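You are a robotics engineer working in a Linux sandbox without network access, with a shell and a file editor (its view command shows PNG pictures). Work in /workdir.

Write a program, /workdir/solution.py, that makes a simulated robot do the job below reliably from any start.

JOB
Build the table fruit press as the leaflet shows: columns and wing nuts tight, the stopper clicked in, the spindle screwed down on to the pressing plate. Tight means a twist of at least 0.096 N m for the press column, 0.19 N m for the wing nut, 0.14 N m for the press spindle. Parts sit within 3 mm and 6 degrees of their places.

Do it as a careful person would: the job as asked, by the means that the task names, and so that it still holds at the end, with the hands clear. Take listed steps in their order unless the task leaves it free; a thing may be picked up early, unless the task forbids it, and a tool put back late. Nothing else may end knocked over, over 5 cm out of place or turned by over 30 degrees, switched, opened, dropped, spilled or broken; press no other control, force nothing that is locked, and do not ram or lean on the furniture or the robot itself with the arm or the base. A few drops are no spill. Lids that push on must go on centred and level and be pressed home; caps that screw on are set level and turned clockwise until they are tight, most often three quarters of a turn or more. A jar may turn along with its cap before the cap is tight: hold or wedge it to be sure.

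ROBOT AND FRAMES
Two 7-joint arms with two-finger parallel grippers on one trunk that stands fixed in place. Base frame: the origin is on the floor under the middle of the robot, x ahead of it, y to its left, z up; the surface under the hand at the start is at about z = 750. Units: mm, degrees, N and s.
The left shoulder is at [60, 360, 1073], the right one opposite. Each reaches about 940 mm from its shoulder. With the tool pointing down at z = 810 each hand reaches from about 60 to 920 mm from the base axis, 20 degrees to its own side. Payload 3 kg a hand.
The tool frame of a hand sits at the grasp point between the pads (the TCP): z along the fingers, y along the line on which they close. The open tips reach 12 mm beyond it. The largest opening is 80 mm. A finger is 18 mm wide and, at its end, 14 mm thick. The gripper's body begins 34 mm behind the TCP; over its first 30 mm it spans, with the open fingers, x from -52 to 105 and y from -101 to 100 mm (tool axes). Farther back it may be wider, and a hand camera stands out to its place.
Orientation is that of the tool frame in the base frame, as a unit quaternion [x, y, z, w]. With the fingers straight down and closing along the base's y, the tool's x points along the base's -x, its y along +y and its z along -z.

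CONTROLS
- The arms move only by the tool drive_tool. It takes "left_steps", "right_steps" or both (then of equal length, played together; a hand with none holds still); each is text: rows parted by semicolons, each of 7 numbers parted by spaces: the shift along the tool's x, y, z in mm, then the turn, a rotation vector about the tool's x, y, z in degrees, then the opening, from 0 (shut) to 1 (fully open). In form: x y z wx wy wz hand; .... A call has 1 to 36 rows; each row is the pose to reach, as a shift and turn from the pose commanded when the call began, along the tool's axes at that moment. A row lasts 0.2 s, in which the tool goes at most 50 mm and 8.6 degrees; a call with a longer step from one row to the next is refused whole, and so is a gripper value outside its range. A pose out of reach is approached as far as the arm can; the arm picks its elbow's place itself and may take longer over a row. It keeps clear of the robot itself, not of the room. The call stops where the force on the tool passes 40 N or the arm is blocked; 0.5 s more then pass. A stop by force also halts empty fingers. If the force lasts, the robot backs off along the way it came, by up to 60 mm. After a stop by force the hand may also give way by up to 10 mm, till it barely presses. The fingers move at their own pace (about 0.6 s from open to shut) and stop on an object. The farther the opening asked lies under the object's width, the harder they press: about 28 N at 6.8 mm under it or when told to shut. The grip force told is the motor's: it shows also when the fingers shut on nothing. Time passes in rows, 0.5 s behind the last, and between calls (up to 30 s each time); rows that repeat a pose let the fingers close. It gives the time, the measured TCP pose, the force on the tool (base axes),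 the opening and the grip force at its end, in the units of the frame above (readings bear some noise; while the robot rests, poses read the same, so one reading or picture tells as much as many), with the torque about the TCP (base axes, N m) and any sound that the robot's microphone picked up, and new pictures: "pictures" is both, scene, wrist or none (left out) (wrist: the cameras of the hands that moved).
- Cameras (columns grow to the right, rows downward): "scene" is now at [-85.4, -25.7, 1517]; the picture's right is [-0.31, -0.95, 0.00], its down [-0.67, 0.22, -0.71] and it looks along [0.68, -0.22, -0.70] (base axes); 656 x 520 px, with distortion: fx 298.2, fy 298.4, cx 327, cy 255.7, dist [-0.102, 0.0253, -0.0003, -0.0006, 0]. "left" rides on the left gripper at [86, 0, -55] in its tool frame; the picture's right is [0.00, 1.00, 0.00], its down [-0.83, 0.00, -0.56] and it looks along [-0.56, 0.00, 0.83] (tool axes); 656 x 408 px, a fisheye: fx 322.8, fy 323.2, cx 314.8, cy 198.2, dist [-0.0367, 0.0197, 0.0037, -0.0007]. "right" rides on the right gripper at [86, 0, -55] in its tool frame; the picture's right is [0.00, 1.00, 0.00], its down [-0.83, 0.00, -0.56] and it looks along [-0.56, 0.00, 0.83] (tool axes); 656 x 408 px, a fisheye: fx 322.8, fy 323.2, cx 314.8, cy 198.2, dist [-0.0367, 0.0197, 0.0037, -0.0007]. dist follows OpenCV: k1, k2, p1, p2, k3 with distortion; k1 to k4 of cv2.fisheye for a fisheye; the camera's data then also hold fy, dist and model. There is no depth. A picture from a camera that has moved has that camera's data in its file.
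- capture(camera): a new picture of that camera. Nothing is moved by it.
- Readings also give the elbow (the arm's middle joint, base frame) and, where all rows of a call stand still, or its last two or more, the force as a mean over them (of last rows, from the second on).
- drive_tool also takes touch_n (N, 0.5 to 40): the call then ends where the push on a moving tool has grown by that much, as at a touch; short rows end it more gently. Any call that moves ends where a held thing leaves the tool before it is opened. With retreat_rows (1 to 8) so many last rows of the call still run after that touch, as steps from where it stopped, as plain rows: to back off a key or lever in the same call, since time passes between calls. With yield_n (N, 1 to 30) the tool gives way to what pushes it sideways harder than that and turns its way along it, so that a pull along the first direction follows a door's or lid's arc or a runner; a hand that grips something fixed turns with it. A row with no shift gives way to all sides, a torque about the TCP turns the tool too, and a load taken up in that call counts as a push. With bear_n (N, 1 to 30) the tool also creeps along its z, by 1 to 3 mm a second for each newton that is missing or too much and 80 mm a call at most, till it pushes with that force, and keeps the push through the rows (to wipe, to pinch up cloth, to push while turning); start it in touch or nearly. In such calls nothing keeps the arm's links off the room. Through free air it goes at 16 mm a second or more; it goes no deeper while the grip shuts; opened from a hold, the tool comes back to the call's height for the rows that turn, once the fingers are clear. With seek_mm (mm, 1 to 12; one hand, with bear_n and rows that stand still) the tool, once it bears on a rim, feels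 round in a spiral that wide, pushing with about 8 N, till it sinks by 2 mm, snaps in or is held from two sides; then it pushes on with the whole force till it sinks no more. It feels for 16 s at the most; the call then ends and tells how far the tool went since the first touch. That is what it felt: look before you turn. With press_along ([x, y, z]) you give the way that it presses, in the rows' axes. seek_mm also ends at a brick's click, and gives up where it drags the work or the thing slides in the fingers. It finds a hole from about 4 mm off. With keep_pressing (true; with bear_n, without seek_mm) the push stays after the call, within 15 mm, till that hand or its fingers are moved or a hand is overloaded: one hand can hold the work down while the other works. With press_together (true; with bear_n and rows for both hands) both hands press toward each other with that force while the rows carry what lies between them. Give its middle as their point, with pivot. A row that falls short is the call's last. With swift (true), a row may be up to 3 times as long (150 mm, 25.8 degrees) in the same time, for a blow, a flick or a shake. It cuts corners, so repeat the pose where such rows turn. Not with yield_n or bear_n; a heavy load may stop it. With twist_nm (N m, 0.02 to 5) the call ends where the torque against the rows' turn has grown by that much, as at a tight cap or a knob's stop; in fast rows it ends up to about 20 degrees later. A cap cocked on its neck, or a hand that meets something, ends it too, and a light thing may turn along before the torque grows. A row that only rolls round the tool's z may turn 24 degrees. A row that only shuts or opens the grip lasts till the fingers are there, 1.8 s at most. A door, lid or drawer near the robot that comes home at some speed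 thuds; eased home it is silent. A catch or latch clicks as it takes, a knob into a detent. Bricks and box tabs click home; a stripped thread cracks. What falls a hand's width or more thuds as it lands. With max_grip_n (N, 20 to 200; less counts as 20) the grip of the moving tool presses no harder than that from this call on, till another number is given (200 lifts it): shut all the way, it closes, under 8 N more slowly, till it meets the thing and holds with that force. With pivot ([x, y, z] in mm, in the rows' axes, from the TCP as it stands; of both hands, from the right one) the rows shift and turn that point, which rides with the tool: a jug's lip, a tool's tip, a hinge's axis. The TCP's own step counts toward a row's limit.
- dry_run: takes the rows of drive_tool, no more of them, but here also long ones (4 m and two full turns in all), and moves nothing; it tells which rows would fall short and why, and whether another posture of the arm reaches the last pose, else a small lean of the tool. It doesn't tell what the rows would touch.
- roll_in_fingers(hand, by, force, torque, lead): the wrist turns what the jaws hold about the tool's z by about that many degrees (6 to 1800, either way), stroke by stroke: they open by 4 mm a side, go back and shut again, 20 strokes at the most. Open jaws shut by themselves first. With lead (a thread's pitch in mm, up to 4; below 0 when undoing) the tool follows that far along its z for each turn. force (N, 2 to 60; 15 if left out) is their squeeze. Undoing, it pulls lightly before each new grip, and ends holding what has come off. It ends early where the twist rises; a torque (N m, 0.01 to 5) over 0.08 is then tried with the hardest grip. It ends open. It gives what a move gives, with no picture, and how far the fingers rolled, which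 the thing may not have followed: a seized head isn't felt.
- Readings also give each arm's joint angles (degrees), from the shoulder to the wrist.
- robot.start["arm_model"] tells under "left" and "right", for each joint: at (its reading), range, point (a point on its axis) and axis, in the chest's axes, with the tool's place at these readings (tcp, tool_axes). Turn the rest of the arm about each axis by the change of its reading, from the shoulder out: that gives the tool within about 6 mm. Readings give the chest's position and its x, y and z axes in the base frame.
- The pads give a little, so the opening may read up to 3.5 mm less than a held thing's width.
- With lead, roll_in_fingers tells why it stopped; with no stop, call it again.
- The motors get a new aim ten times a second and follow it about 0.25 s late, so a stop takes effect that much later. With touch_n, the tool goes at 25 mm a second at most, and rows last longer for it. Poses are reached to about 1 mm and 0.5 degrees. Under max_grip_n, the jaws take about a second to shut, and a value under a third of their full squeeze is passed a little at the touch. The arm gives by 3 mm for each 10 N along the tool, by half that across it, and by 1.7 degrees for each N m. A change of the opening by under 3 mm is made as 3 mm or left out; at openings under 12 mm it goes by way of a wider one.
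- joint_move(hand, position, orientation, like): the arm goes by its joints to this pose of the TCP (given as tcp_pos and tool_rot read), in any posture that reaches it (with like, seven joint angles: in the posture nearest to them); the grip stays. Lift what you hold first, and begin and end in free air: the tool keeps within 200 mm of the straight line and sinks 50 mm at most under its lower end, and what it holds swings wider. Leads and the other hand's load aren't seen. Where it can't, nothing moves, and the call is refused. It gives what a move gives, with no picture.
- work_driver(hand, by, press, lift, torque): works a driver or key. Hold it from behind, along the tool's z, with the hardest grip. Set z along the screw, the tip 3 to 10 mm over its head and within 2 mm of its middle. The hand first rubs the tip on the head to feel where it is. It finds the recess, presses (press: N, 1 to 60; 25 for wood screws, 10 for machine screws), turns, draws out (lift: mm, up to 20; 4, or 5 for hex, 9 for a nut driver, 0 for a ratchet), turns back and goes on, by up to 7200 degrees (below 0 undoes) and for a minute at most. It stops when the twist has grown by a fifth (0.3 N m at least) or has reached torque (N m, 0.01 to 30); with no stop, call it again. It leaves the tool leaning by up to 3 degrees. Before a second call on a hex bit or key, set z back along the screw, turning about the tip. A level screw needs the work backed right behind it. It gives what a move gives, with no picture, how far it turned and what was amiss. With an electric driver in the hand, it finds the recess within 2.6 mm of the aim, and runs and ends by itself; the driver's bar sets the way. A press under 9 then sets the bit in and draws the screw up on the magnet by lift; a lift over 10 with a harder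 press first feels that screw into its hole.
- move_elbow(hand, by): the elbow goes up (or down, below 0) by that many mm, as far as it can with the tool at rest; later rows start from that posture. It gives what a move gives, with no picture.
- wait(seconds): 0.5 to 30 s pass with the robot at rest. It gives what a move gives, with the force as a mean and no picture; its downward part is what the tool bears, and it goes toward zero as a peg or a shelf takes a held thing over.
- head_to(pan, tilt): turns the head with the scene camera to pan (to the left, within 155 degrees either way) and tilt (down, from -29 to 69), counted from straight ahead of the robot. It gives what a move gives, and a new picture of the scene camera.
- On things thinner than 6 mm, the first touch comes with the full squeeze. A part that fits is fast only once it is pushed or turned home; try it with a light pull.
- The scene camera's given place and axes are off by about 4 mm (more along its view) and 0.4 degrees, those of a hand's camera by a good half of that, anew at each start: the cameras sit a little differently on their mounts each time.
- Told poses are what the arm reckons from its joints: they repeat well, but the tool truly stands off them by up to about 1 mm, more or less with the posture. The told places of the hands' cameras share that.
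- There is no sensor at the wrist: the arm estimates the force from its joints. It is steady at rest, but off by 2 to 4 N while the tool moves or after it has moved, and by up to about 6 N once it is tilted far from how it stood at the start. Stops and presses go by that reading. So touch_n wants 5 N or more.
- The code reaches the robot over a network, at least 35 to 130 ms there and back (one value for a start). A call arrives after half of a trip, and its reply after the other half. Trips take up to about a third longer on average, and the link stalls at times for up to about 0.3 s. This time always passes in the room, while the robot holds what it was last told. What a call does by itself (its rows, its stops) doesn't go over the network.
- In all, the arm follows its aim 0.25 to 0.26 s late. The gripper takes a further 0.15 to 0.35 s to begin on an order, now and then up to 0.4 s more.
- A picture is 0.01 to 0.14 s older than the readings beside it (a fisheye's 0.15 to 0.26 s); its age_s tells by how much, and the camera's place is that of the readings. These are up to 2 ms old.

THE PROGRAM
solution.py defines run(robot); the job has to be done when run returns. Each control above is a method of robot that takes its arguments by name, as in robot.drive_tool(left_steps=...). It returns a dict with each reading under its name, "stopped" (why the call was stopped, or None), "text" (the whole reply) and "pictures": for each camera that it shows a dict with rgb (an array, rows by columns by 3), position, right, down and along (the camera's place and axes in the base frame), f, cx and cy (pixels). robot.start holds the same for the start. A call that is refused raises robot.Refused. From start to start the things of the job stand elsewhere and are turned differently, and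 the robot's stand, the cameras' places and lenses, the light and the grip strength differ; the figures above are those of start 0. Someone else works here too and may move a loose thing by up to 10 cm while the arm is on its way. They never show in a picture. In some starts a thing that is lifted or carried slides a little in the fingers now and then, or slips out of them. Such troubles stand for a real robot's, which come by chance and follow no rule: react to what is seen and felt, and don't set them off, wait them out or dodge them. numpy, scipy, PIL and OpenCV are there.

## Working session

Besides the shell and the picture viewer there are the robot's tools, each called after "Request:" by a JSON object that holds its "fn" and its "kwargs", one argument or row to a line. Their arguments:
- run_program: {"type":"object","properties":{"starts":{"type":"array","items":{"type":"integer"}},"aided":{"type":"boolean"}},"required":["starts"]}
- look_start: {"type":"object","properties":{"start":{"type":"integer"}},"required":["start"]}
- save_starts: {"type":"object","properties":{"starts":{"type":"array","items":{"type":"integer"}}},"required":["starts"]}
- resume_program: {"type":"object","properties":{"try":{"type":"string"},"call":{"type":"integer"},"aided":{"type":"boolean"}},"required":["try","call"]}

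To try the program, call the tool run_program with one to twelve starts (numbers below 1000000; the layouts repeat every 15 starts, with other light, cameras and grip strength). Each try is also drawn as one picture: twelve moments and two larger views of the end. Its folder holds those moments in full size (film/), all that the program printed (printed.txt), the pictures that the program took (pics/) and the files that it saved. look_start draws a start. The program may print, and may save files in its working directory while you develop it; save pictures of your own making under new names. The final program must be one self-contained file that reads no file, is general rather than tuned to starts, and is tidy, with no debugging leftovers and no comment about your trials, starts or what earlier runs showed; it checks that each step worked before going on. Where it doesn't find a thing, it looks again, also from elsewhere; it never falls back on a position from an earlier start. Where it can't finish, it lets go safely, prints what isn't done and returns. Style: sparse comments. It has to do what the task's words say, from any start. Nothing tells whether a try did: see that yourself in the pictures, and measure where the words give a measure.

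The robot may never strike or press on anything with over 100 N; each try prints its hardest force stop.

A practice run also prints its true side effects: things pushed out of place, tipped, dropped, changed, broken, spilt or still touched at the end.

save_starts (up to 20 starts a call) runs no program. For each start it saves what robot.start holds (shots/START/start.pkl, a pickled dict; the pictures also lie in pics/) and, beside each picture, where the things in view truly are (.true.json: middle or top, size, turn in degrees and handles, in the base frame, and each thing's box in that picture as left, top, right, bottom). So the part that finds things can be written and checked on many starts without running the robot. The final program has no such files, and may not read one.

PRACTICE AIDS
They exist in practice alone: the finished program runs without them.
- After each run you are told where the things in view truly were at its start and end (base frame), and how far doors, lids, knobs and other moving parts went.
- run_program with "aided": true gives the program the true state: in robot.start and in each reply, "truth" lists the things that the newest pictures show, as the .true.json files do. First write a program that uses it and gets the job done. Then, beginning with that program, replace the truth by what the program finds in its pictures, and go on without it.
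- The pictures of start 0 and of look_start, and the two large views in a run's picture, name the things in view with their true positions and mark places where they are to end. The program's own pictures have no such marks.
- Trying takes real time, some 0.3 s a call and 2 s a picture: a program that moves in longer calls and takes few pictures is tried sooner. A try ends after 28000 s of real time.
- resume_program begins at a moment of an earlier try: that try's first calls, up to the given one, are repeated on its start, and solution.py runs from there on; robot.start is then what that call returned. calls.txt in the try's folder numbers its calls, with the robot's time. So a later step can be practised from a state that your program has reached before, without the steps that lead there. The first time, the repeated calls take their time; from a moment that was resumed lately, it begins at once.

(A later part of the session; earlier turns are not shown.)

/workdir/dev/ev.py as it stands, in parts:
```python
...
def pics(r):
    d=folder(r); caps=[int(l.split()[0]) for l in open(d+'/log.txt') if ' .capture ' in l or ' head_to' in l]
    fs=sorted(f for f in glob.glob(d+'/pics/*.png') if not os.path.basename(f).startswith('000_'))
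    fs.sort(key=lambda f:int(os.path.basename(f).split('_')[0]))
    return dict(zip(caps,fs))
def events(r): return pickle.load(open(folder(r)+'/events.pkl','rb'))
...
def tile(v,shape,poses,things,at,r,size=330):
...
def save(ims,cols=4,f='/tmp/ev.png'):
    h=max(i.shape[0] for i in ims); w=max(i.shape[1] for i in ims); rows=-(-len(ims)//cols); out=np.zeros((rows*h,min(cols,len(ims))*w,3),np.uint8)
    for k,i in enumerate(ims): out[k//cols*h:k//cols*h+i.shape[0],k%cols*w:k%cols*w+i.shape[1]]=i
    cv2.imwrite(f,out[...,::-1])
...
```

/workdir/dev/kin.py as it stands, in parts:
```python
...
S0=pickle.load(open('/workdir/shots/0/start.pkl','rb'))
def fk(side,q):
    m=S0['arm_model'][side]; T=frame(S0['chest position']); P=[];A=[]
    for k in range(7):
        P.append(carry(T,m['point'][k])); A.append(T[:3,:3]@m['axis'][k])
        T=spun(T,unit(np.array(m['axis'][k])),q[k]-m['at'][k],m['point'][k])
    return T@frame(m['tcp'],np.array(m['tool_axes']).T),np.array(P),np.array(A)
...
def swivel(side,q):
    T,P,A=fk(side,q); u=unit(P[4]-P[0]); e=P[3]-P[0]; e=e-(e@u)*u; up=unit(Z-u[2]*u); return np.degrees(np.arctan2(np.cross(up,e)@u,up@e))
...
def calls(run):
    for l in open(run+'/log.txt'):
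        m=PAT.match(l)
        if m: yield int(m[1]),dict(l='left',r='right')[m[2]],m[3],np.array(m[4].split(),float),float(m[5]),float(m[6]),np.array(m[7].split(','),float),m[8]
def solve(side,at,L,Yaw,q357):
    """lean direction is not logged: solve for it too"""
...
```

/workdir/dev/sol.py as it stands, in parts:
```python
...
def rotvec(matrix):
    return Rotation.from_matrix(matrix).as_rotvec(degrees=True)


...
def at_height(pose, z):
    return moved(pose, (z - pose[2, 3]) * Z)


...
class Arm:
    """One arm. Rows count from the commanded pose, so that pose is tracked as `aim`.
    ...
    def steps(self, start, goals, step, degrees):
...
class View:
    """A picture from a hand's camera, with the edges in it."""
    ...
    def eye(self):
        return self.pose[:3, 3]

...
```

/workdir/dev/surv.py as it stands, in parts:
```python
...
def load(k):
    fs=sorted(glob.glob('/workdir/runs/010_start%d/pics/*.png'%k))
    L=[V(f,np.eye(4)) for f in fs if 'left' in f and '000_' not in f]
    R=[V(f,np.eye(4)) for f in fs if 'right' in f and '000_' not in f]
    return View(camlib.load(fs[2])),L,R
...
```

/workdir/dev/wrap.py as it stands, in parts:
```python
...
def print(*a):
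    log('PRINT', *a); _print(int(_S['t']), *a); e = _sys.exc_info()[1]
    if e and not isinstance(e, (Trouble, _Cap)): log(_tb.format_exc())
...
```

```bash
cd /workdir && cat > dev/t38.py <<'EOF'
"""collect (q_before, q_after) for go calls"""
from kin import *
out=[]
for run in sorted(glob.glob('/workdir/runs/'+sys.argv[1])):
    last={}; C=list(calls(run))
    for c in C:
        n,side,who,at,L,Yw,q357,rest=c
        p=last.get(side); last[side]=c
        if p is None or not who.endswith('/go') or 'stopped' in rest: continue
        if L<15 and p[4]<15 and n%7: continue
        a=solve(side,p[3],p[4],p[5],p[6]); b=solve(side,at,L,Yw,q357)
        if len(a)==1 and len(b)==1: out.append((run[-11:],n,side,a[0][1],b[0][1],p[4],L))
    print(run,len(out),flush=True)
pickle.dump(out,open('/tmp/go_%s.pkl'%sys.argv[2],'wb'))
EOF
cd dev && (timeout 550 python3 t38.py '018_start[1-5]*' a > /tmp/a.txt &) ; cd /workdir/dev && timeout 550 python3 t38.py '018_start[6-7]*' b; cat /tmp/a.txt; grep -h -B1 "raise_elbow" ../runs/018*/log.txt | grep -v "^--" | sed 's/F \[.*\] T[-0-9.]*//' | cut -c1-120 | head -40
```

```text
/workdir/runs/018_start61 20
/workdir/runs/018_start65 47
/workdir/runs/018_start67 73
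/workdir/runs/018_start70 91
/workdir/runs/018_start71 107
/workdir/runs/018_start72 128
/workdir/runs/018_start73 152
/workdir/runs/018_start180 36
/workdir/runs/018_start48 60
/workdir/runs/018_start51 76
/workdir/runs/018_start59 95
 128  190.6   TEXT stops so far: 2, the hardest at 40 N
 129  192.2   .r back_off/raise_elbow n1 [ 560.6 -208.5  864.9] L0 Y15 g0.0  q [12, -6, 6]   
 494  656.3   TEXT stops so far: 2, the hardest at 40 N
 495  657.9   .r back_off/raise_elbow n1 [ 630.6 -207.3  906.5] L0 Y60 g39.6  q [152, 14, -54]   
 511  676.7   TEXT stops so far: 2, the hardest at 40 N
 512  678.1   .r back_off/raise_elbow n1 [ 630.2 -280.5  945.2] L0 Y90 g42.0  q [140, 15, -93]   
 536  707.3   TEXT stops so far: 2, the hardest at 40 N
 537  708.5   .r back_off/raise_elbow n1 [ 508.6 -665.6  810.5] L0 Y-30 g50.4  q [127, 53, -39]   
 600  825.5   TEXT stops so far: 2, the hardest at 40 N
 601  827.4   .r back_off/raise_elbow n1 [ 630.1 -103.9  961.4] L0 Y126 g44.9  q [151, 12, -110]   
 663  963.7   TEXT stops so far: 2, the hardest at 40 N
 664  965.8   .r back_off/raise_elbow n1 [ 630.3 -313.7  962.1] L0 Y-17 g44.9  q [142, 12, 13]   
  77  106.3   .r let_go/back_off n4 [ 753.2 -581.1  799.2] L4 Y-90 g29.6  q [-45, 51, 48]   
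  78  107.7   .r back_off/raise_elbow n1 [ 752.7 -581.5  799.3] L4 Y-90 g29.6  q [-19, 24, 58]   
 362  478.9   .l let_go/back_off n4 [650.2 -64.1 902. ] L8 Y-198 g20.4  q [50, -39, -145]   
 363  480.4   .l back_off/raise_elbow n1 [650.3 -64.5 901.5] L8 Y-198 g20.4  q [14, -8, -158]   
 272  411.0   .l let_go/back_off n4 [ 643.1 -127.6  900.9] L7 Y54 g20.4  q [-55, 57, 70]   
 273  412.7   .l back_off/raise_elbow n1 [ 643.3 -127.6  901. ] L8 Y54 g20.4  q [-13, 20, 83]   
 308  412.6   .l let_go/back_off n4 [610.7 -13.6 901.9] L8 Y-162 g20.4  q [52, -50, -97]   
 309  414.1   .l back_off/raise_elbow n1 [610.6 -13.9 902.1] L8 Y-162 g20.4  q [22, -25, -110]   
 151  234.9   .r screw/back_off n4 [ 730.3 -265.   930. ] L0 Y-82 g25.4  q [-49, 36, 69]   
 152  236.3   .r back_off/raise_elbow n1 [ 730.5 -265.2  930.3] L0 Y-82 g25.4  q [-24, 16, 79]   
 550  773.1   TEXT hardest press of base, trunk or arm so far: 44 N / stops so far: 2
 551  775.3   .r back_off/raise_elbow n1 [ 730.5 -266.3  961.6] L0 Y8 g44.9  q [-15, 8, -5]   
 326  437.0   .l let_go/back_off n4 [610.1 -14.4 901.6] L7 Y-162 g20.3  q [51, -49, -97]   
 327  438.5   .l back_off/raise_elbow n1 [610.4 -13.7 902.3] L8 Y-162 g20.3  q [21, -24, -111]   
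 119  163.9   .l click_in/back_off n4 [559.1 -60.5 850.3] L0 Y-210 g0.0  q [145, 30, -188]   
 120  164.9   .l back_off/raise_elbow n1 [559.3 -60.5 850.2] L0 Y-210 g0.0  q [151, 24, -185]   
 287  405.0   .l let_go/back_off n4 [670.7 -89.7 901.6] L0 Y-126 g20.2  q [58, -53, -68]   
 288  406.6   .l back_off/raise_elbow n1 [670.5 -90.5 902. ] L0 Y-126 g20.2  q [24, -21, -80]   
  77  108.4   .r let_go/back_off n4 [ 508.  -600.6  798.2] L11 Y-150 g27.6  q [-58, 78, 66]   
  78  110.0   .r back_off/raise_elbow n1 [ 507.5 -601.   798.3] L11 Y-150 g27.6  q [-23, 52, 78]   
 371  501.0   .r let_go/back_off n4 [ 649.9 -157.   901.7] L8 Y18 g20.3  q [117, 46, -26]   
 372  502.5   .r back_off/raise_elbow n1 [ 650.  -156.9  902. ] L8 Y18 g20.3  q [149, 18, -11]   
 429  569.0   .r let_go/back_off n4 [ 629.9 -110.5  908.2] L0 Y60 g39.9  q [66, -52, -5]   
 430  570.5   .r back_off/raise_elbow n1 [ 630.1 -110.3  908.6] L0 Y60 g39.9  q [32, -20, -23]   
 360  475.5   .l let_go/back_off n4 [ 649.7 -105.2  901.6] L8 Y-162 g20.3  q [51, -39, -109]   
 361  477.1   .l back_off/raise_elbow n1 [ 649.3 -105.7  901.6] L8 Y-162 g20.3  q [16, -7, -121]   
 314  439.9   .l let_go/back_off n4 [660.4 -56.7 899.9] L7 Y-198 g20.3  q [45, -44, -140]   
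 315  441.4   .l back_off/raise_elbow n1 [660.8 -56.2 900.8] L7 Y-198 g20.3  q [25, -25, -149]   
```

```bash
cd /workdir && for r in runs/018_*; do echo $r; grep "TEXT" $r/log.txt | sed 's/^ *\([0-9]*\) *[0-9.]* *TEXT/\1/' | awk '{n=$1; $1=""; if(!($0 in s)){s[$0]=1; print "   ",n,$0}}' | cut -c1-200 | head -8; done; grep -n "passed its limit" runs/018*/log.txt | cut -c1-200; cat > dev/t39.py <<'EOF'
from kin import *
D=pickle.load(open('/tmp/go_a.pkl','rb'))+pickle.load(open('/tmp/go_b.pkl','rb'))
class R: start=S0
arms={s:Arm(R,s) for s in('left','right')}
def jac(side,q):
    T,P,A=fk(side,q); return T,np.r_[np.cross(A,T[:3,3]-P).T*np.pi/180,A.T]
def emulate(side,q,goal,W=np.ones(7)):
    a=arms[side]; q=q.copy(); s=fk(side,q)[0]; lv=max(s[2,3],goal[2,3],900)
    for p in a.steps(s,[at_height(s,lv),at_height(goal,lv),goal],25,6)+[goal]:
        T,J=jac(side,q); d=np.r_[(p-T)[:3,3],rotvec(p[:3,:3]@T[:3,:3].T)]
        q+=W*(np.linalg.pinv(J*W)@d)
    return q
if __name__=='__main__':
  E=[]
  for run,n,side,q0,q1,L0,L1 in D:
    q=emulate(side,q0,fk(side,q1)[0]); E.append((L0,L1,*(q-q1),swivel(side,q0),swivel(side,q1),swivel(side,q)))
    if L1>15: print(run,n,side[0],'L',L0,L1,q0.round(),q1.round(),'err',(q-q1).round(),'sw %.0f %.0f %.0f'%E[-1][-3:])
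  E=np.array(E); print(np.percentile(abs(E[:,2:9]),[50,80,95],axis=0))
EOF
cd dev; python3 t39.py | sed 's/\. / /g; s/  */ /g' | awk 'NR%3==0' | cut -c1-170 | tail -45
```

```text
runs/018_start180
    74  stops so far: 1, the hardest at 40 N
    128  stops so far: 2, the hardest at 40 N
    687  the right forearm leant on something, up to 37 N / hardest press of base, trunk or arm so far: 63 N / stops so far: 5, the hardest at 40 N
    688  the right forearm leant on something, up to 35 N / hardest press of base, trunk or arm so far: 63 N / stops so far: 5, the hardest at 40 N
    689  hardest press of base, trunk or arm so far: 63 N / stops so far: 5, the hardest at 40 N
runs/018_start48
runs/018_start51
runs/018_start59
    704  stops so far: 1
runs/018_start61
runs/018_start65
    483  the right forearm leant on something, up to 14 N / hardest press of base, trunk or arm so far: 44 N / stops so far: 2
    484  the right forearm leant on something, up to 10 N / hardest press of base, trunk or arm so far: 44 N / stops so far: 2
    485  hardest press of base, trunk or arm so far: 44 N / stops so far: 2
runs/018_start67
    665  the right forearm leant on something, up to 7 N / stops so far: 1
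    666  the right forearm leant on something, up to 6 N / stops so far: 1
    668  stops so far: 1
    676  stops so far: 2
    709  the right forearm leant on something, up to 8 N / stops so far: 2
runs/018_start70
runs/018_start71
runs/018_start72
runs/018_start73
runs/018_start80
    526  stops so far: 1, the hardest at 40 N
runs/018_start180/log.txt:101:  73  130.3   .r lower_round/feel n3 [ 520.8 -371.3  775. ] L4 Y139 g30.0 F [0. 1. 2.] T-0.08 q [28, -51, -100] stopped in row 3 (right hand): the force on the tool passe
runs/018_start180/log.txt:208: 127  189.2   .r click_in/bear n4 [ 561.  -208.9  830.4] L0 Y15 g1.0 F [0. 1. 3.] T-0.05 q [43, -36, 27] stopped in row 3 (right hand): the force on the tool passed its l
runs/018_start80/log.txt:865: 525  775.3   .r pick/fingers n2 [ 566.4 -378.   765. ] L26 Y-9 g2.9 F [ 0. -0.  3.] T0.07 q [-2, 8, 2] stopped in row 1 (right hand): the force on the tool passed its lim
18_start180 329 l L 23.0 23.0 [ 26 28 10 110 -26 60 -37.] [ 34 53 26 64 -41 51 -129.] err [-0 0 0 -0 -0 0 0.] sw -5 -21 -21
18_start180 757 r L 0.0 61.0 [-11 -35 -16 147 -10 68 -20.] [-22 53 -20 89 67 90 31.] err [ 1 0 -1 -0 1 1 -0.] sw 12 -16 -17
18_start180 921 l L 0.0 17.0 [-97 -27 141 112 22 49 61.] [-128 -62 143 57 37 54 -191.] err [-23 6 42 2 -44 -5 17.] sw 17 32 -4
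018_start48 95 r L 41.0 45.0 [ -21 27 -17 132 89 45 -146.] [16 43 0 89 13 91 14.] err [ 2 0 -3 -0 2 0 -1.] sw -8 0 -2
018_start48 627 r L 0.0 29.0 [ 3 39 -16 93 13 50 41.] [ -36 48 21 93 21 39 -100.] err [ 2 -0 -2 -0 3 1 -1.] sw -10 16 14
018_start51 96 r L 26.0 60.0 [ -35 63 19 64 7 66 -118.] [ 27 29 16 122 -82 69 -32.] err [ 18 -1 -20 0 6 -8 -1.] sw 17 8 -2
018_start59 397 r L 15.0 22.0 [ -2 22 17 121 -30 28 -122.] [ 33 53 8 64 -24 78 -43.] err [ 0 -0 -1 0 1 -0 -0.] sw 6 6 6
018_start61 86 r L 0.0 26.0 [ 25 45 -31 87 26 55 -43.] [ -1 55 -7 73 37 61 -117.] err [ 1 0 -2 -0 2 1 -1.] sw -21 -6 -7
018_start61 646 r L 27.0 60.0 [ -35 31 15 120 -4 57 -167.] [ -1 29 16 125 -87 66 -31.] err [ 4 -0 -4 0 1 -2 -0.] sw 8 8 6
018_start65 316 l L 28.0 30.0 [ 23 42 1 90 38 43 -94.] [ 58 59 -28 58 14 40 22.] err [ 2 1 -4 -0 5 1 -2.] sw -1 24 28
018_start65 472 r L 0.0 34.0 [ 52 18 -50 137 26 33 26.] [ 85 70 -66 141 133 40 -72.] err [ -66 -39 47 10 -135 -75 86.] sw -14 -65 -11
018_start65 634 r L 48.0 49.0 [-1 62 3 70 77 16 79.] [-32 42 -1 108 91 41 37.] err [ 2 0 -2 0 1 1 0.] sw 3 -1 -2
018_start67 63 r L 0.0 19.0 [ 19 39 -15 92 12 51 -180.] [ 37 52 -42 94 61 63 48.] err [-0 -0 0 0 -0 -0 0.] sw -9 -32 -32
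018_start67 489 l L 0.0 56.0 [-17 -35 -11 147 -7 68 -22.] [ 53 70 26 61 -96 64 -63.] err [-2 1 4 0 -4 2 -0.] sw -8 -25 -29
018_start70 71 l L 0.0 36.0 [-41 -34 10 147 6 67 -34.] [-92 -77 142 61 43 20 -24.] err [-3 2 5 1 -9 -2 4.] sw 7 38 32
018_start71 96 r L 41.0 45.0 [ -37 25 1 134 88 36 -147.] [ 7 48 19 84 2 92 23.] err [ 2 -0 -3 -0 2 0 -1.] sw 0 14 12
018_start71 635 r L 0.0 21.0 [-10 53 5 66 -5 61 -93.] [ 6 48 -11 94 16 18 -5.] err [-1 -0 1 0 -2 -0 1.] sw 4 -8 -8
018_start72 72 r L 12.0 37.0 [ 23 67 0 56 -3 46 -167.] [ 19 42 -34 116 -2 56 -41.] err [ 3 2 -3 0 3 -0 -2.] sw 0 -22 -25
018_start72 614 r L 0.0 42.0 [ 6 3 0 148 0 29 -84.] [ -1 24 -5 132 52 56 26.] err [ 1 0 -1 -0 0 0 -0.] sw 0 -2 -2
018_start73 68 l L 49.0 38.0 [ 46 36 1 116 -61 59 -12.] [-10 43 45 120 17 1 -72.] err [ -3 2 1 1 -15 -0 13.] sw -1 -29 -31
018_start73 527 l L 0.0 17.0 [-107 -68 136 49 41 74 -5.] [-103 -62 143 63 26 51 -149.] err [-4 2 7 0 -8 -1 3.] sw 40 32 26
018_start73 608 r L 41.0 45.0 [ 1 60 19 80 39 8 95.] [ -56 57 56 105 -3 53 -104.] err [ -4 6 5 -0 -10 1 6.] sw 17 44 52
 [6.43 2.58 6.77 0.49 6.18 2.3 3.49]]
```

```bash
cd /workdir && cat > dev/t40.py <<'EOF'
"""t40.py RUN x y z r calls... : crops"""
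from ev import *
run=sys.argv[1]; at=np.array(list(map(float,sys.argv[2:5]))); r=float(sys.argv[5]); P=pics(run); ims=[]
lens={}
for e in events(run):
    for n,side,pose,gap in e['views']: lens[n]=(pose,gap)
for n in map(int,sys.argv[6:]):
    v=View(camlib.load(P[n]),np.eye(4),80)
    if n in lens: v.pose=lens[n][0]
    im=tile(v,None,[],[],at,r); cv2.putText(im,'n%d'%n,(3,14),0,.45,(0,255,0),1); ims.append(im)
save(ims)
EOF
cd dev; python3 t40.py 018_start80 572 -380 762 40 513 516 531 534 537 540 558 561; cd ..; for r in 014_start20 015_start35 016_start50; do echo $r; grep -A14 "LEG.*w38.4" runs/$r/log.txt | grep -v "capture\|dry" | sed 's/  */ /g' | cut -c1-170; done
```

```text
014_start20
 97 150.0 LEG right c10.9 R [ 568.9 -376.6 766.2] L29 Y-7 -> spot[ 646.2 -548.8 782.4] L44 Y-77 grip[ 2.4 8.4 15. ] w38.4 short6
 97 150.0 > pick nut
 99 169.0 .r travel/go n13 [ 552.1 -374.8 796.9] L29 Y-7 g50.0 F [-0. 1. -1.] T-0.12 q [-35, 134, -107] 
 100 169.0 EV21 fit:pick NUT 0.00 [ 584.8 -378.3 759.1] t96.3 y-98 d[ 0. -0.2 0. ] r[ 0. 0. -0.5] 
 100 169.0 agreement 0.23
 101 170.0 .r pick/lower_round n1 [ 557. -374.9 786.5] L29 Y-8 g50.0 F [ 0. 1. -2.] T-0.03 q [-34, 133, -106] 
 102 171.7 .r lower_round/feel n6 [ 569.5 -377.4 766.3] L29 Y-8 g50.0 F [-0. -1. -0.] T0.04 q [-33, 134, -105] 
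 103 173.0 .r lower_round/feel n3 [ 569.5 -377. 764.8] L29 Y-8 g49.9 F [ 0. -1. -1.] T0.00 q [-33, 134, -105] stopped in row 3 (right hand): the force on the tool changed
 104 173.8 .r pick/lower_round n1 [ 569.6 -377.1 764.8] L29 Y-8 g50.0 F [-0. -1. -0.] T-0.01 q [-33, 134, -105] 
 105 175.7 .r pick/fingers n2 [ 569.7 -376.8 764.8] L29 Y-8 g37.4 F [-0. -1. -1.] T-0.11 q [-33, 134, -105] 
 106 175.7 EV22 imprint NUT 71.00 [ 584.8 -378.4 759.1] t96.3 y-98 d[0. 0. 0.] r[0. 0. 0.] 
 107 176.8 .r transfer/pick n2 [ 569.5 -376.9 789.5] L29 Y-8 g37.4 F [-1. -1. -2.] T-0.18 q [-33, 130, -103] 
015_start35
 493 649.7 LEG right c10.5 R [ 568.6 -377.3 764.4] L11 Y-7 -> spot[ 642.5 -549.4 781. ] L59 Y-79 grip[ 2.1 6.6 14.6] w38.4 short4
 493 649.7 > pick nut
 495 681.7 .r travel/go n6 [ 561.8 -376.4 798.5] L11 Y-6 g50.8 F [ 2. -1. -1.] T-0.01 q [-2, -2, 7] 
 496 681.7 EV107 fit:pick NUT 0.00 [ 583.9 -379.5 758.4] t93.9 y-98 d[ 0.3 -0.8 0. ] r[ 0. 0. -1.8] 
 496 681.7 still True
 497 682.6 .r pick/lower_round n1 [ 563.9 -377.6 788. ] L11 Y-8 g50.8 F [2. 0. 1.] T0.04 q [-3, -2, 9] 
 498 684.3 .r lower_round/feel n6 [ 569.5 -377.4 764.9] L12 Y-8 g50.8 F [ 2. -1. 0.] T-0.13 q [-3, -2, 9] 
 499 685.5 .r lower_round/feel n3 [ 569.2 -377.4 764. ] L11 Y-8 g50.8 F [ 1. -2. 2.] T-0.06 q [-3, -2, 9] stopped in row 3 (right hand): the force on the tool changed by 
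 500 686.2 .r pick/lower_round n1 [ 569.3 -377.4 764. ] L12 Y-8 g50.8 F [ 2. -2. 1.] T-0.08 q [-3, -2, 9] 
 501 688.1 .r pick/fingers n2 [ 569.1 -377.4 764.5] L11 Y-8 g37.1 F [ 3. -1. -1.] T-0.12 q [-3, -2, 9] 
 502 689.0 .r transfer/pick n2 [ 569.3 -377.1 788.2] L11 Y-8 g37.1 F [ 1. -1. -2.] T-0.12 q [-3, -2, 9] 
 502 689.0 > put
016_start50
```

View /tmp/ev.png

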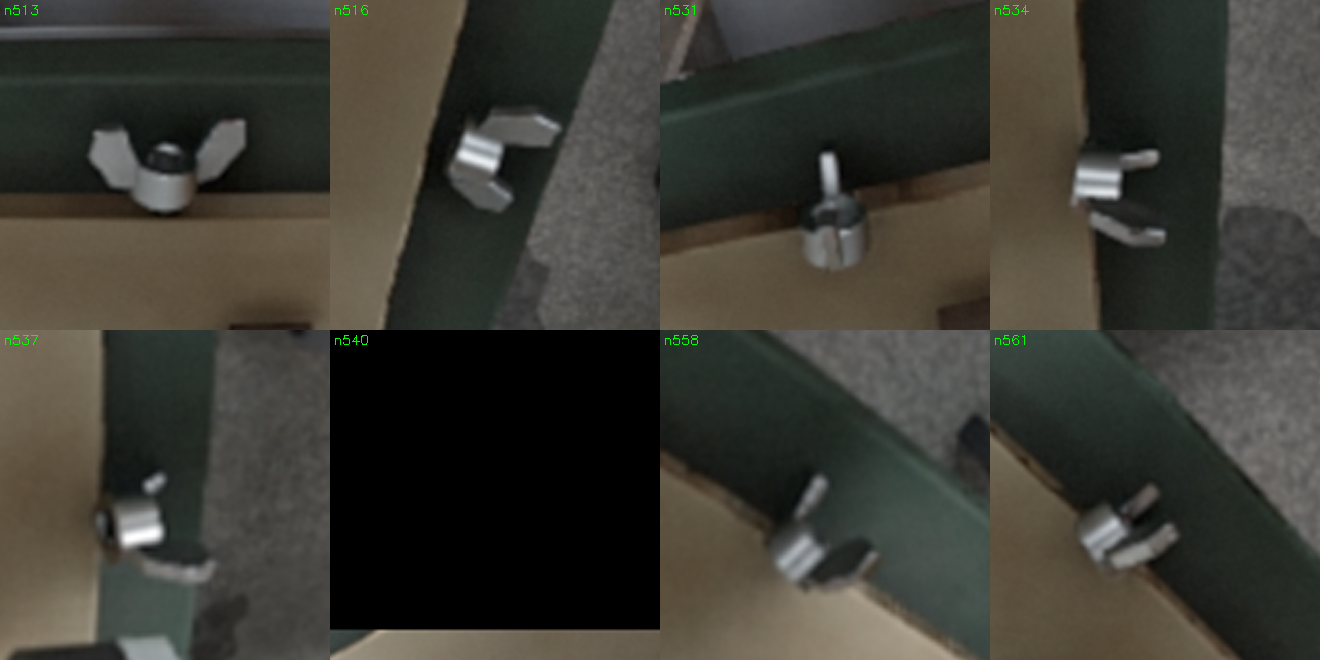

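```bash
cd /workdir/dev && python3 ev.py 018_start80 111:60:1 114:60:1 115:60:2 122:60:1 123:60:2 128:60:1 131:60:2 137:60:2; cat t26.py; cat ../src/30_vision.py
```

```text
"""re-runs find events with the present code: python3 t26.py RUN:EV[:odd] ...  -> /tmp/ev.png"""
from ev import *
kinds={v.shape:v for v in KINDS.values()}
ims=[]
for a in sys.argv[1:]:
    run,k,*odd=a.split(':'); run=run if '_' in run else '014_start'+run
    e,shape,views,things=unpack(run,int(k))
    things=[Part(kinds[t.shape],t.pose) if t.shape in kinds else t for t in things]
    near=carry(e['p1'],shape.middle) if e['p1'] is not None else None
    t=time.time(); sc,p=locate(kinds[shape],views,things,near,160,(),bool(odd))
    print(a,e['tag'],e['shape'],len(views),'old %.2f new %.2f'%(e['score'],sc),None if p is None else (p[:3,3],round(tilt(p)),np.round(downward(p),2)),'%.1fs'%(time.time()-t))
    if p is None: continue
    at=carry(p,shape.middle)
    for v in views[:2]:
        im=tile(v,shape,[(p,(0,255,255))],things,at,shape.radius*1.3+14,300); cv2.putText(im,'%s %.2f'%(a,sc),(3,14),0,.45,(0,255,0),1); ims.append(im)
save(ims,4)


# ---------------------------------------------------------------- pictures

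BINS = 8
LENS_SPREAD = (4, 4, 4, 0.5, 0.5, 0.5)


def pierced(points, eye, planes):
    """Which lines of sight from the points to the eye pass through one of the solids."""
    if not len(planes) or not len(points):
        return np.zeros(len(points), bool)
    flat = planes.reshape(-1, 4).astype(np.float32)
    near = (points.astype(np.float32) @ flat[:, :3].T + flat[:, 3] + 0.5).reshape(len(points), *planes.shape[:2])
    far = (flat[:, :3] @ eye.astype(np.float32) + flat[:, 3] + 0.5).reshape(planes.shape[:2])
    crossing = near / (near - far + 1e-9)
    enter = np.where(near > 0, np.where(far < 0, crossing, 2), 0).max(2)
    leave = np.where(far > 0, crossing, 1).min(2)
    return (enter < leave).any(1)


class View:
    """A picture from a hand's camera, with the edges in it."""

    def __init__(self, picture, correction=np.eye(4), gap=None):
        self.rgb = np.ascontiguousarray(picture['rgb'])
        self.focal = float(picture['f']), float(picture.get('fy', picture['f']))
        self.centre = float(picture['cx']), float(picture['cy'])
        self.dist = [float(k) for k in picture['dist']]
        self.fisheye = picture.get('model') == 'fisheye'
        axes = Rotation.from_matrix(np.array([picture[k] for k in ('right', 'down', 'along')]).T).as_matrix()
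        self.told = frame(picture['position'], axes)
        self.pose = self.told @ correction
        self.gap, self.hand = gap, []
        if gap is not None:
            tool = self.told @ inverse(LENS)
            self.hand = [Thing(PALM, tool)] + [Thing(FINGER, tool @ finger) for finger in fingers(gap - 1)]
        self.hidden = self.strange = self.gaps = self.chance = None

    @property
    def eye(self):
        return self.pose[:3, 3]

    def pixels(self, local):
        x, y, z = local[..., 0], local[..., 1], local[..., 2]
        k, r = self.dist, np.sqrt(x * x + y * y) + 1e-6
        if self.fisheye:
            angle = np.minimum(np.arctan2(r, z), 1.5)
            s = angle * angle
            bent = angle * (1 + s * (k[0] + s * (k[1] + s * (k[2] + s * k[3]))))
        else:
            slope = np.minimum(r / np.maximum(z, 1e-6), 2)
            s = slope * slope
            bent = slope * (1 + s * (k[0] + s * (k[1] + s * k[4])))
        return np.stack([side * (bent / r) * f + c for side, f, c in zip((x, y), self.focal, self.centre)], -1)

    def project(self, points):
        return self.pixels((points - self.eye) @ self.pose[:3, :3])

    def inside(self, uv, border=5):
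        u, v, (rows, columns) = uv[..., 0], uv[..., 1], self.rgb.shape[:2]
        return ((u > border) & (u < columns - 1 - border) & (v > border) & (v < rows - 1 - border)
                & ((u - self.centre[0]) ** 2 + (v - self.centre[1]) ** 2 < (345 - border) ** 2))

    def cell(self, uv):
        return (np.clip(uv[..., 1] + 0.5, 0, self.rgb.shape[0] - 1).astype(int),
                np.clip(uv[..., 0] + 0.5, 0, self.rgb.shape[1] - 1).astype(int))

    def shows(self, point):
        uv = self.project(point)
        return self.inside(uv, 12) and not self.hidden[self.cell(uv)]

    def blockers(self, things, at, radius):
        """The planes of the solids that may stand between the camera and a ball."""
        found = [np.zeros((0, 18, 4))]
        for thing in things + self.hand:
            planes = thing.shape.planes @ inverse(thing.pose)
            ends = planes @ np.array([[*at, 1], [*self.eye, 1]]).T
            steps = np.linspace(0, 1, 25)
            distance = (ends[..., :1] * (1 - steps) + ends[..., 1:] * steps).max(1)
            found.append(planes[(distance < radius * (1 - steps) + norm(at - self.eye) / 48).any(1)])
        return np.concatenate(found)

    def outline(self, shape, pose, blockers=None, most=None):
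        """The visible edge points of a shape: places, directions and lengths."""
        edges = shape.edges
        eye = carry(inverse(pose), self.eye)
        sight = eye - edges[:, :3]
        one, two = (sight * edges[:, 6:9]).sum(1) > 0, (sight * edges[:, 9:12]).sum(1) > 0
        edges = edges[(one != two) | (one & (edges[:, 12] > 0))]
        stride = -(-len(edges) // most) if most and len(edges) else 1
        edges = edges[::stride]
        points = carry(pose, edges[:, :3])
        keep = self.inside(self.project(points))
        if blockers is not None:
            keep[keep] = ~pierced(points[keep], self.eye, np.r_[shape.planes @ inverse(pose), blockers])
        return points[keep], edges[keep, 3:6] @ pose[:3, :3].T, edges[keep, 13] * stride

    def across(self, points, directions):
        """Pixels of edge points, the unit normals there, and pixels to the millimetre along the edge."""
        uv = self.project(points)
        along = (self.project(points + 0.1 * directions) - uv) * 10
        scale = norm(along, axis=-1) + 1e-9
        return uv, along[..., ::-1] * [-1, 1] / scale[..., None], scale

    def trace(self, uv, normals, reach):
        """How far along each normal the picture has its edge, and how clear that edge is."""
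        steps = np.arange(-reach - 2, reach + 2.1, 0.5)
        profile = 0
        for side in (-1, 0, 1):
            grid = uv[:, None] + normals[:, None] * steps[:, None] + side * (normals[:, ::-1] * [-1, 1])[:, None]
            profile = profile + cv2.remap(self.rgb, grid.astype(np.float32), None, cv2.INTER_LINEAR) / 3
        slope = norm(gaussian_filter1d(profile, 1.4, axis=1, order=1), axis=2)
        contrast = slope / (profile.mean((1, 2))[:, None] + 40)
        peak = (slope[:, 1:-1] >= slope[:, :-2]) & (slope[:, 1:-1] > slope[:, 2:]) & (abs(steps[1:-1]) <= reach)
        worth = peak * np.sqrt(contrast[:, 1:-1]) * np.exp(-(steps[1:-1] / reach) ** 2)
        rows, best = np.arange(len(uv)), worth.argmax(1) + 1
        a, b, c = slope[rows, best - 1], slope[rows, best], slope[rows, best + 1]
        offset = steps[best] + 0.5 * np.clip((a - c) / (2 * (a - 2 * b + c) - 1e-9), -1, 1)
        return offset, np.clip(contrast[rows, best] / 0.03 - 0.35, 0, 1) * (worth.max(1) > 0)

    def gradients(self):
        soft = cv2.GaussianBlur(self.rgb.astype(np.float32), (0, 0), 0.8)
        level = cv2.blur(soft.mean(2), (5, 5))[..., None] + 40
        return [cv2.Sobel(soft, cv2.CV_32F, *order, scale=0.125) / level for order in ((1, 0), (0, 1))]

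    def steepness(self):
        """For each direction, how clear an edge of it each pixel is, from 0 to 1."""
        gx, gy = self.gradients()
        levels = np.array([norm(gx * x + gy * y, axis=2) for x, y, _ in (heading(180 * k / BINS).tolist() for k in range(BINS))])
        levels = np.clip((levels - 0.6 * np.roll(levels, BINS // 2, 0)) / 0.032 - 0.2, 0, 1)
        return np.array([cv2.GaussianBlur(cv2.dilate(level, np.ones((2, 2), np.uint8)), (0, 0), 0.6) for level in levels])

    def edges(self):
        """Edge pixels, with a bit for each direction."""
        gx, gy = self.gradients()
        xx, yy, xy = dot(gx, gx), dot(gy, gy), dot(gx, gy)
        angle = 0.5 * np.arctan2(2 * xy, xx - yy)
        size = np.sqrt((xx + yy + np.hypot(xx - yy, 2 * xy)) / 2)
        low = max(0.022, 3.2 * np.percentile(size, 35))
        thin = cv2.Canny((1000 * size * np.cos(angle)).astype(np.int16), (1000 * size * np.sin(angle)).astype(np.int16),
                         1000 * low, 1700 * low, L2gradient=True) > 0
        bits = np.zeros(thin.shape, np.uint8)
        bits[thin] = sum((abs(wrap(np.degrees(angle[thin]) - 180 * k / BINS, 180)) < 19) << k for k in range(BINS))
        return bits

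    @staticmethod
    def bin(normals):
        return np.round(np.arctan2(normals[..., 1], normals[..., 0]) * BINS / np.pi).astype(int) % BINS

    def cover(self, things, grow=3):
        """The pixels that the things take up."""
        mask = np.zeros(self.rgb.shape[:2], np.uint8)
        for thing in things:
            for piece in thing.shape.pieces:
                points = carry(thing.pose, piece)
                uv = self.project(points[(points - self.eye) @ self.pose[:3, 2] > -5])
                if len(uv):
                    cv2.fillConvexPoly(mask, cv2.convexHull(np.round(uv).astype(np.int32)), 1)
        return cv2.dilate(mask, np.ones((2 * grow + 1,) * 2, np.uint8)) > 0

    def explain(self, things):
        """Keeps the edges that the known things do not account for."""
        known = np.zeros((BINS, *self.rgb.shape[:2]), np.uint8)
        for thing in things:
            points, directions, _ = self.outline(thing.shape, thing.pose)
            bins = self.bin(self.across(points, directions)[1])
            for step in np.linspace(-1.5, 1.5, 5):
                known[(bins, *self.cell(self.project(points + step * directions)))] = 1
        known = known | np.roll(known, 1, 0) | np.roll(known, -1, 0)
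        self.hidden = self.cover(self.hand + [thing for thing in things if thing.shape in (LABEL, LEAFLET)])
        strange = [(self.edges & 1 << k > 0) & ~self.hidden & (cv2.dilate(mask, np.ones((5, 5), np.uint8)) == 0)
                   for k, mask in enumerate(known)]
        self.gaps = np.array([cv2.convertScaleAbs(cv2.distanceTransform((~edges).view(np.uint8), cv2.DIST_L2, 3), alpha=8)
                              for edges in strange])
        self.strange, self.chance = np.any(strange, 0), {}

    def support(self, uv, normals, blur):
        """How much nearer pixels are to an unexplained edge of their direction than chance has it."""
        blur = 1.4 ** max(0, round(np.log(blur) / np.log(1.4)))
        near = np.round(100 * np.exp(-0.5 * (np.arange(256) / 8 / blur) ** 2)).astype(np.int8)
        if blur not in self.chance:
            mean = np.mean([cv2.LUT(gaps, near) for gaps in self.gaps], 0, np.float32)
            self.chance[blur] = cv2.GaussianBlur(mean, (0, 0), 3 + blur).astype(np.int8)
        cells = self.cell(uv)
        return (near[self.gaps[(self.bin(normals), *cells)]] - self.chance[blur][cells]) / 100

    def still_shows(self, thing, others):
        """Whether most of a thing's visible edges have an edge in the picture close by, best an unexplained one."""
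        self.explain(others)
        blockers = self.blockers(others, thing.middle, thing.shape.radius)
        points, directions, lengths = self.outline(thing.shape, thing.pose, blockers, 300)
        uv, normals, scale = self.across(points, directions)
        gaps = self.gaps[(self.bin(normals), *self.cell(uv))] / 8 * norm(points - self.eye, axis=1) / self.focal[0]
        clear = np.minimum(4 * self.trace(uv, normals, 3)[1], 1) if len(uv) else 0
        return ((gaps < 2) + clear - 1.05) @ (lengths * scale * ~self.hidden[self.cell(uv)]) > -10


def fit(shape, pose, views, things, spread, pivot=None, reaches=(6, 4, 3, 2, 2), lens_spread=None, most=300):
    """Moves a shape till its edges lie on those in the pictures.

    `spread` is how far it may be off, in mm and degrees about the axes of `pivot`. With `lens_spread`
    the views' common mounting error is found along with it.
    """
    pivot = frame(carry(pose, shape.middle)) if pivot is None else pivot
    prior = 1 / np.maximum(np.r_[spread, np.zeros(6) if lens_spread is None else lens_spread], 1e-4) ** 2
    blockers = [view.blockers(things, carry(pose, shape.middle), shape.radius + 5) for view in views]
    change = np.zeros(12)
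    if lens_spread is not None:
        lens = inverse(views[0].told) @ views[0].pose
        change[6:] = [*lens[:3, 3], *rotvec(lens[:3, :3])]
    found = pose
    for reach in reaches:
        slopes, offsets, weights = [np.zeros((0, 12))], [[]], [[]]
        outlines = [(view, 1, view.outline(shape, found, planes, most)) for view, planes in zip(views, blockers)]
        if lens_spread is not None:
            outlines += [(view, 0, view.outline(PAD, view.told @ inverse(LENS) @ finger))
                         for view in views for finger in fingers(view.gap)]
        for view, free, (points, directions, lengths) in outlines:
            if not len(points):
                continue
            uv, normals, scale = view.across(points, directions)
            offset, clear = view.trace(uv, normals, reach)
            pull = np.stack([((view.project(points + 0.1 * axis) - uv) * normals).sum(1) * 10 for axis in np.eye(3)], 1)
            parts = []
            for sign, about in ((free, pivot @ frame(change[:3])), (-1, view.pose)):
                parts += [sign * pull @ about[:3, :3],
                          sign * np.radians(np.cross(points - about[:3, 3], pull)) @ about[:3, :3]]
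            slopes.append(np.hstack(parts))
            offsets.append(offset)
            weights.append(clear * np.minimum(lengths * scale / 5, 1) * (1 if free else 10))
        slopes, offsets, weights = map(np.concatenate, (slopes, offsets, weights))
        step = np.zeros(12)
        for _ in range(5):
            trust = weights / (1 + ((offsets - slopes @ step) / (0.3 * reach)) ** 2) ** 2
            step = np.linalg.solve(slopes.T * trust @ slopes + np.diag(prior), slopes.T * trust @ offsets - prior * change)
        change += step
        found = pivot @ nudge(change[:6]) @ inverse(pivot) @ pose
        if lens_spread is not None:
            for view in views:
                view.pose = view.told @ nudge(change[6:])
    return found


def agreement(shape, pose, views, things):
    """The share of a shape's visible edges that the pictures confirm."""
    good = shown = 0
    for view in views:
        blockers = view.blockers(things, carry(pose, shape.middle), shape.radius)
        points, directions, lengths = view.outline(shape, pose, blockers, 300)
        if len(points):
            uv, normals, scale = view.across(points, directions)
            good += view.support(uv, normals, 1) @ (lengths * scale)
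            shown += lengths @ scale
    return good / (shown + 40)


def displaced(points, changes, about):
    """Points after each of many small changes: shifts, or shifts and turns about a point."""
    points, changes = np.float32(points.T)[:, None], np.float32(changes.T)[..., None]
    swing = np.cross(np.radians(changes[3:]), points - np.float32(about)[:, None, None], axis=0) if len(changes) > 3 else 0
    return np.moveaxis(points + changes[:3] + swing, 0, -1)


def sweep(shape, pose, changes, views, blur, most=None):
    """How well the pictures bear out a shape after each of the small changes."""
    good, shown = np.zeros(len(changes)), 40
    for view in views:
        points, directions, lengths = view.outline(shape, pose, np.zeros((0, 18, 4)), most or int(50 + shape.radius))
        if len(points):
            _, normals, scale = view.across(points, directions)
            into = inverse(view.pose)
            local = (changes.reshape(-1, 3) @ view.pose[:3, :3]).reshape(changes.shape)
            uv = view.pixels(displaced(carry(into, points), local, carry(into @ pose, shape.middle)))
            support = view.support(uv, normals, blur * view.focal[0] / norm(points - view.eye, axis=1).mean())
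            good += (support * view.inside(uv)) @ (lengths * scale)
            shown += lengths @ scale
    return good / shown


def grid(xs, ys):
    return np.stack(np.meshgrid(xs, ys, [0.0], indexing='ij'), -1).reshape(-1, 3)


def slide(shape, poses, shifts, views, blur):
    """The best of the poses, at the best of the shifts."""
    scores = np.array([sweep(shape, pose, shifts, views, blur, 250) for pose in poses])
    pose, shift = np.unravel_index(scores.argmax(), scores.shape)
    return moved(poses[pose], shifts[shift])


def slid(shape, pose, pads, view, price):
    """Where a held part is now. It counts as slid down, or as swung, only if that explains the view better by a price."""
    steepness, side = view.steepness(), unit(np.cross(pads[:3, 1], Z))
    down, steps = np.cross(pads[:3, 1], side), grid(np.arange(-1.5, 1.6, 0.5), np.arange(-1.5, 13.1, 0.5))
    sinks = steps[:, 1] * (steps[:, 1] > 2)
    blockers, found = view.blockers([], carry(pose, shape.middle), shape.radius + 15), []
    for angle in np.arange(-30, 31, 1.5):
        swung = spun(pads, Y, angle) @ inverse(pads) @ pose
        points, directions, lengths = view.outline(shape, swung, blockers, 400)
        uv, normals, scale = view.across(points, directions)
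        telling = np.hypot(*[dot(view.project(points + way) - uv, normals) for way in (side, down)])
        weights = lengths * scale * np.minimum(telling / 1.2, 1) ** 2
        uv = view.project(points + (steps @ np.array([side, down, Z]))[:, None])
        scores = ((steepness[(view.bin(normals), *view.cell(uv))] - 0.3) * view.inside(uv)) @ weights / (weights.sum() + 30)
        scores -= price * (2 if abs(angle) > 2 else sinks > 0)
        found.append((scores.max(), moved(swung if abs(angle) > 2 else pose, sinks[scores.argmax()] * down)))
    return best_of(found)[1]


def red_disc(view, height):
    """Where a picture shows a red disc like the press's tray near that height, and how clearly."""
    xs, ys = np.arange(350, 1050, 5), np.arange(-650, 650, 5)
    points = grid(xs, ys) + height * Z
    uv = view.project(points)
    red, green, blue = view.rgb[view.cell(uv)].T
    shown = view.inside(uv) & ((points - view.eye) @ view.pose[:3, 2] > 0)
    mask = ((red > 1.7 * green + 5) & (red > 1.5 * blue) & shown).reshape(len(xs), len(ys)).astype(np.float32)
    radius = 5 * norm(np.mgrid[-26:27, -26:27], axis=0)
    disc, ring = radius < 85, (radius > 100) & (radius < 130)
    score = cv2.filter2D(mask, -1, disc / disc.sum() - 0.5 * ring / ring.sum())
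    return points[score.argmax()], score.max()


def find_fingers(views):
    """Sets the views right, roughly, by where they show the black pads end."""
    side, tip = np.linspace(-5, 8, 6), np.linspace(3, 8, 4)
    dark = np.r_[np.outer(side, Z) + [8.7, 8.5, 0], np.outer(tip, Y) + [8.7, 0, 7.6], np.outer(tip, Y) + [-7.4, 0, -6.3]]
    light = dark + np.repeat([[0, 1.6, 0], [0, 0, 2.4], [-2.6, 0, 0]], [6, 4, 4], 0)
    shifts, score = np.mgrid[-9:9.1:0.75, -9:9.1:0.75, -9:9.1:0.75].reshape(3, -1).T, 0
    for view in views:
        grey = np.log(view.rgb.mean(2) + 10)
        for points, sign in ((light, 1), (dark, -1)):
            points = points + view.gap / 2 * Y
            local = carry(inverse(LENS), np.r_[points, points * [1, -1, 1]])
            score = score + sign * grey[view.cell(view.pixels(local - shifts[:, None]))].sum(1)
    for view in views:
        view.pose = view.told @ frame(shifts[np.argmax(score)])
```

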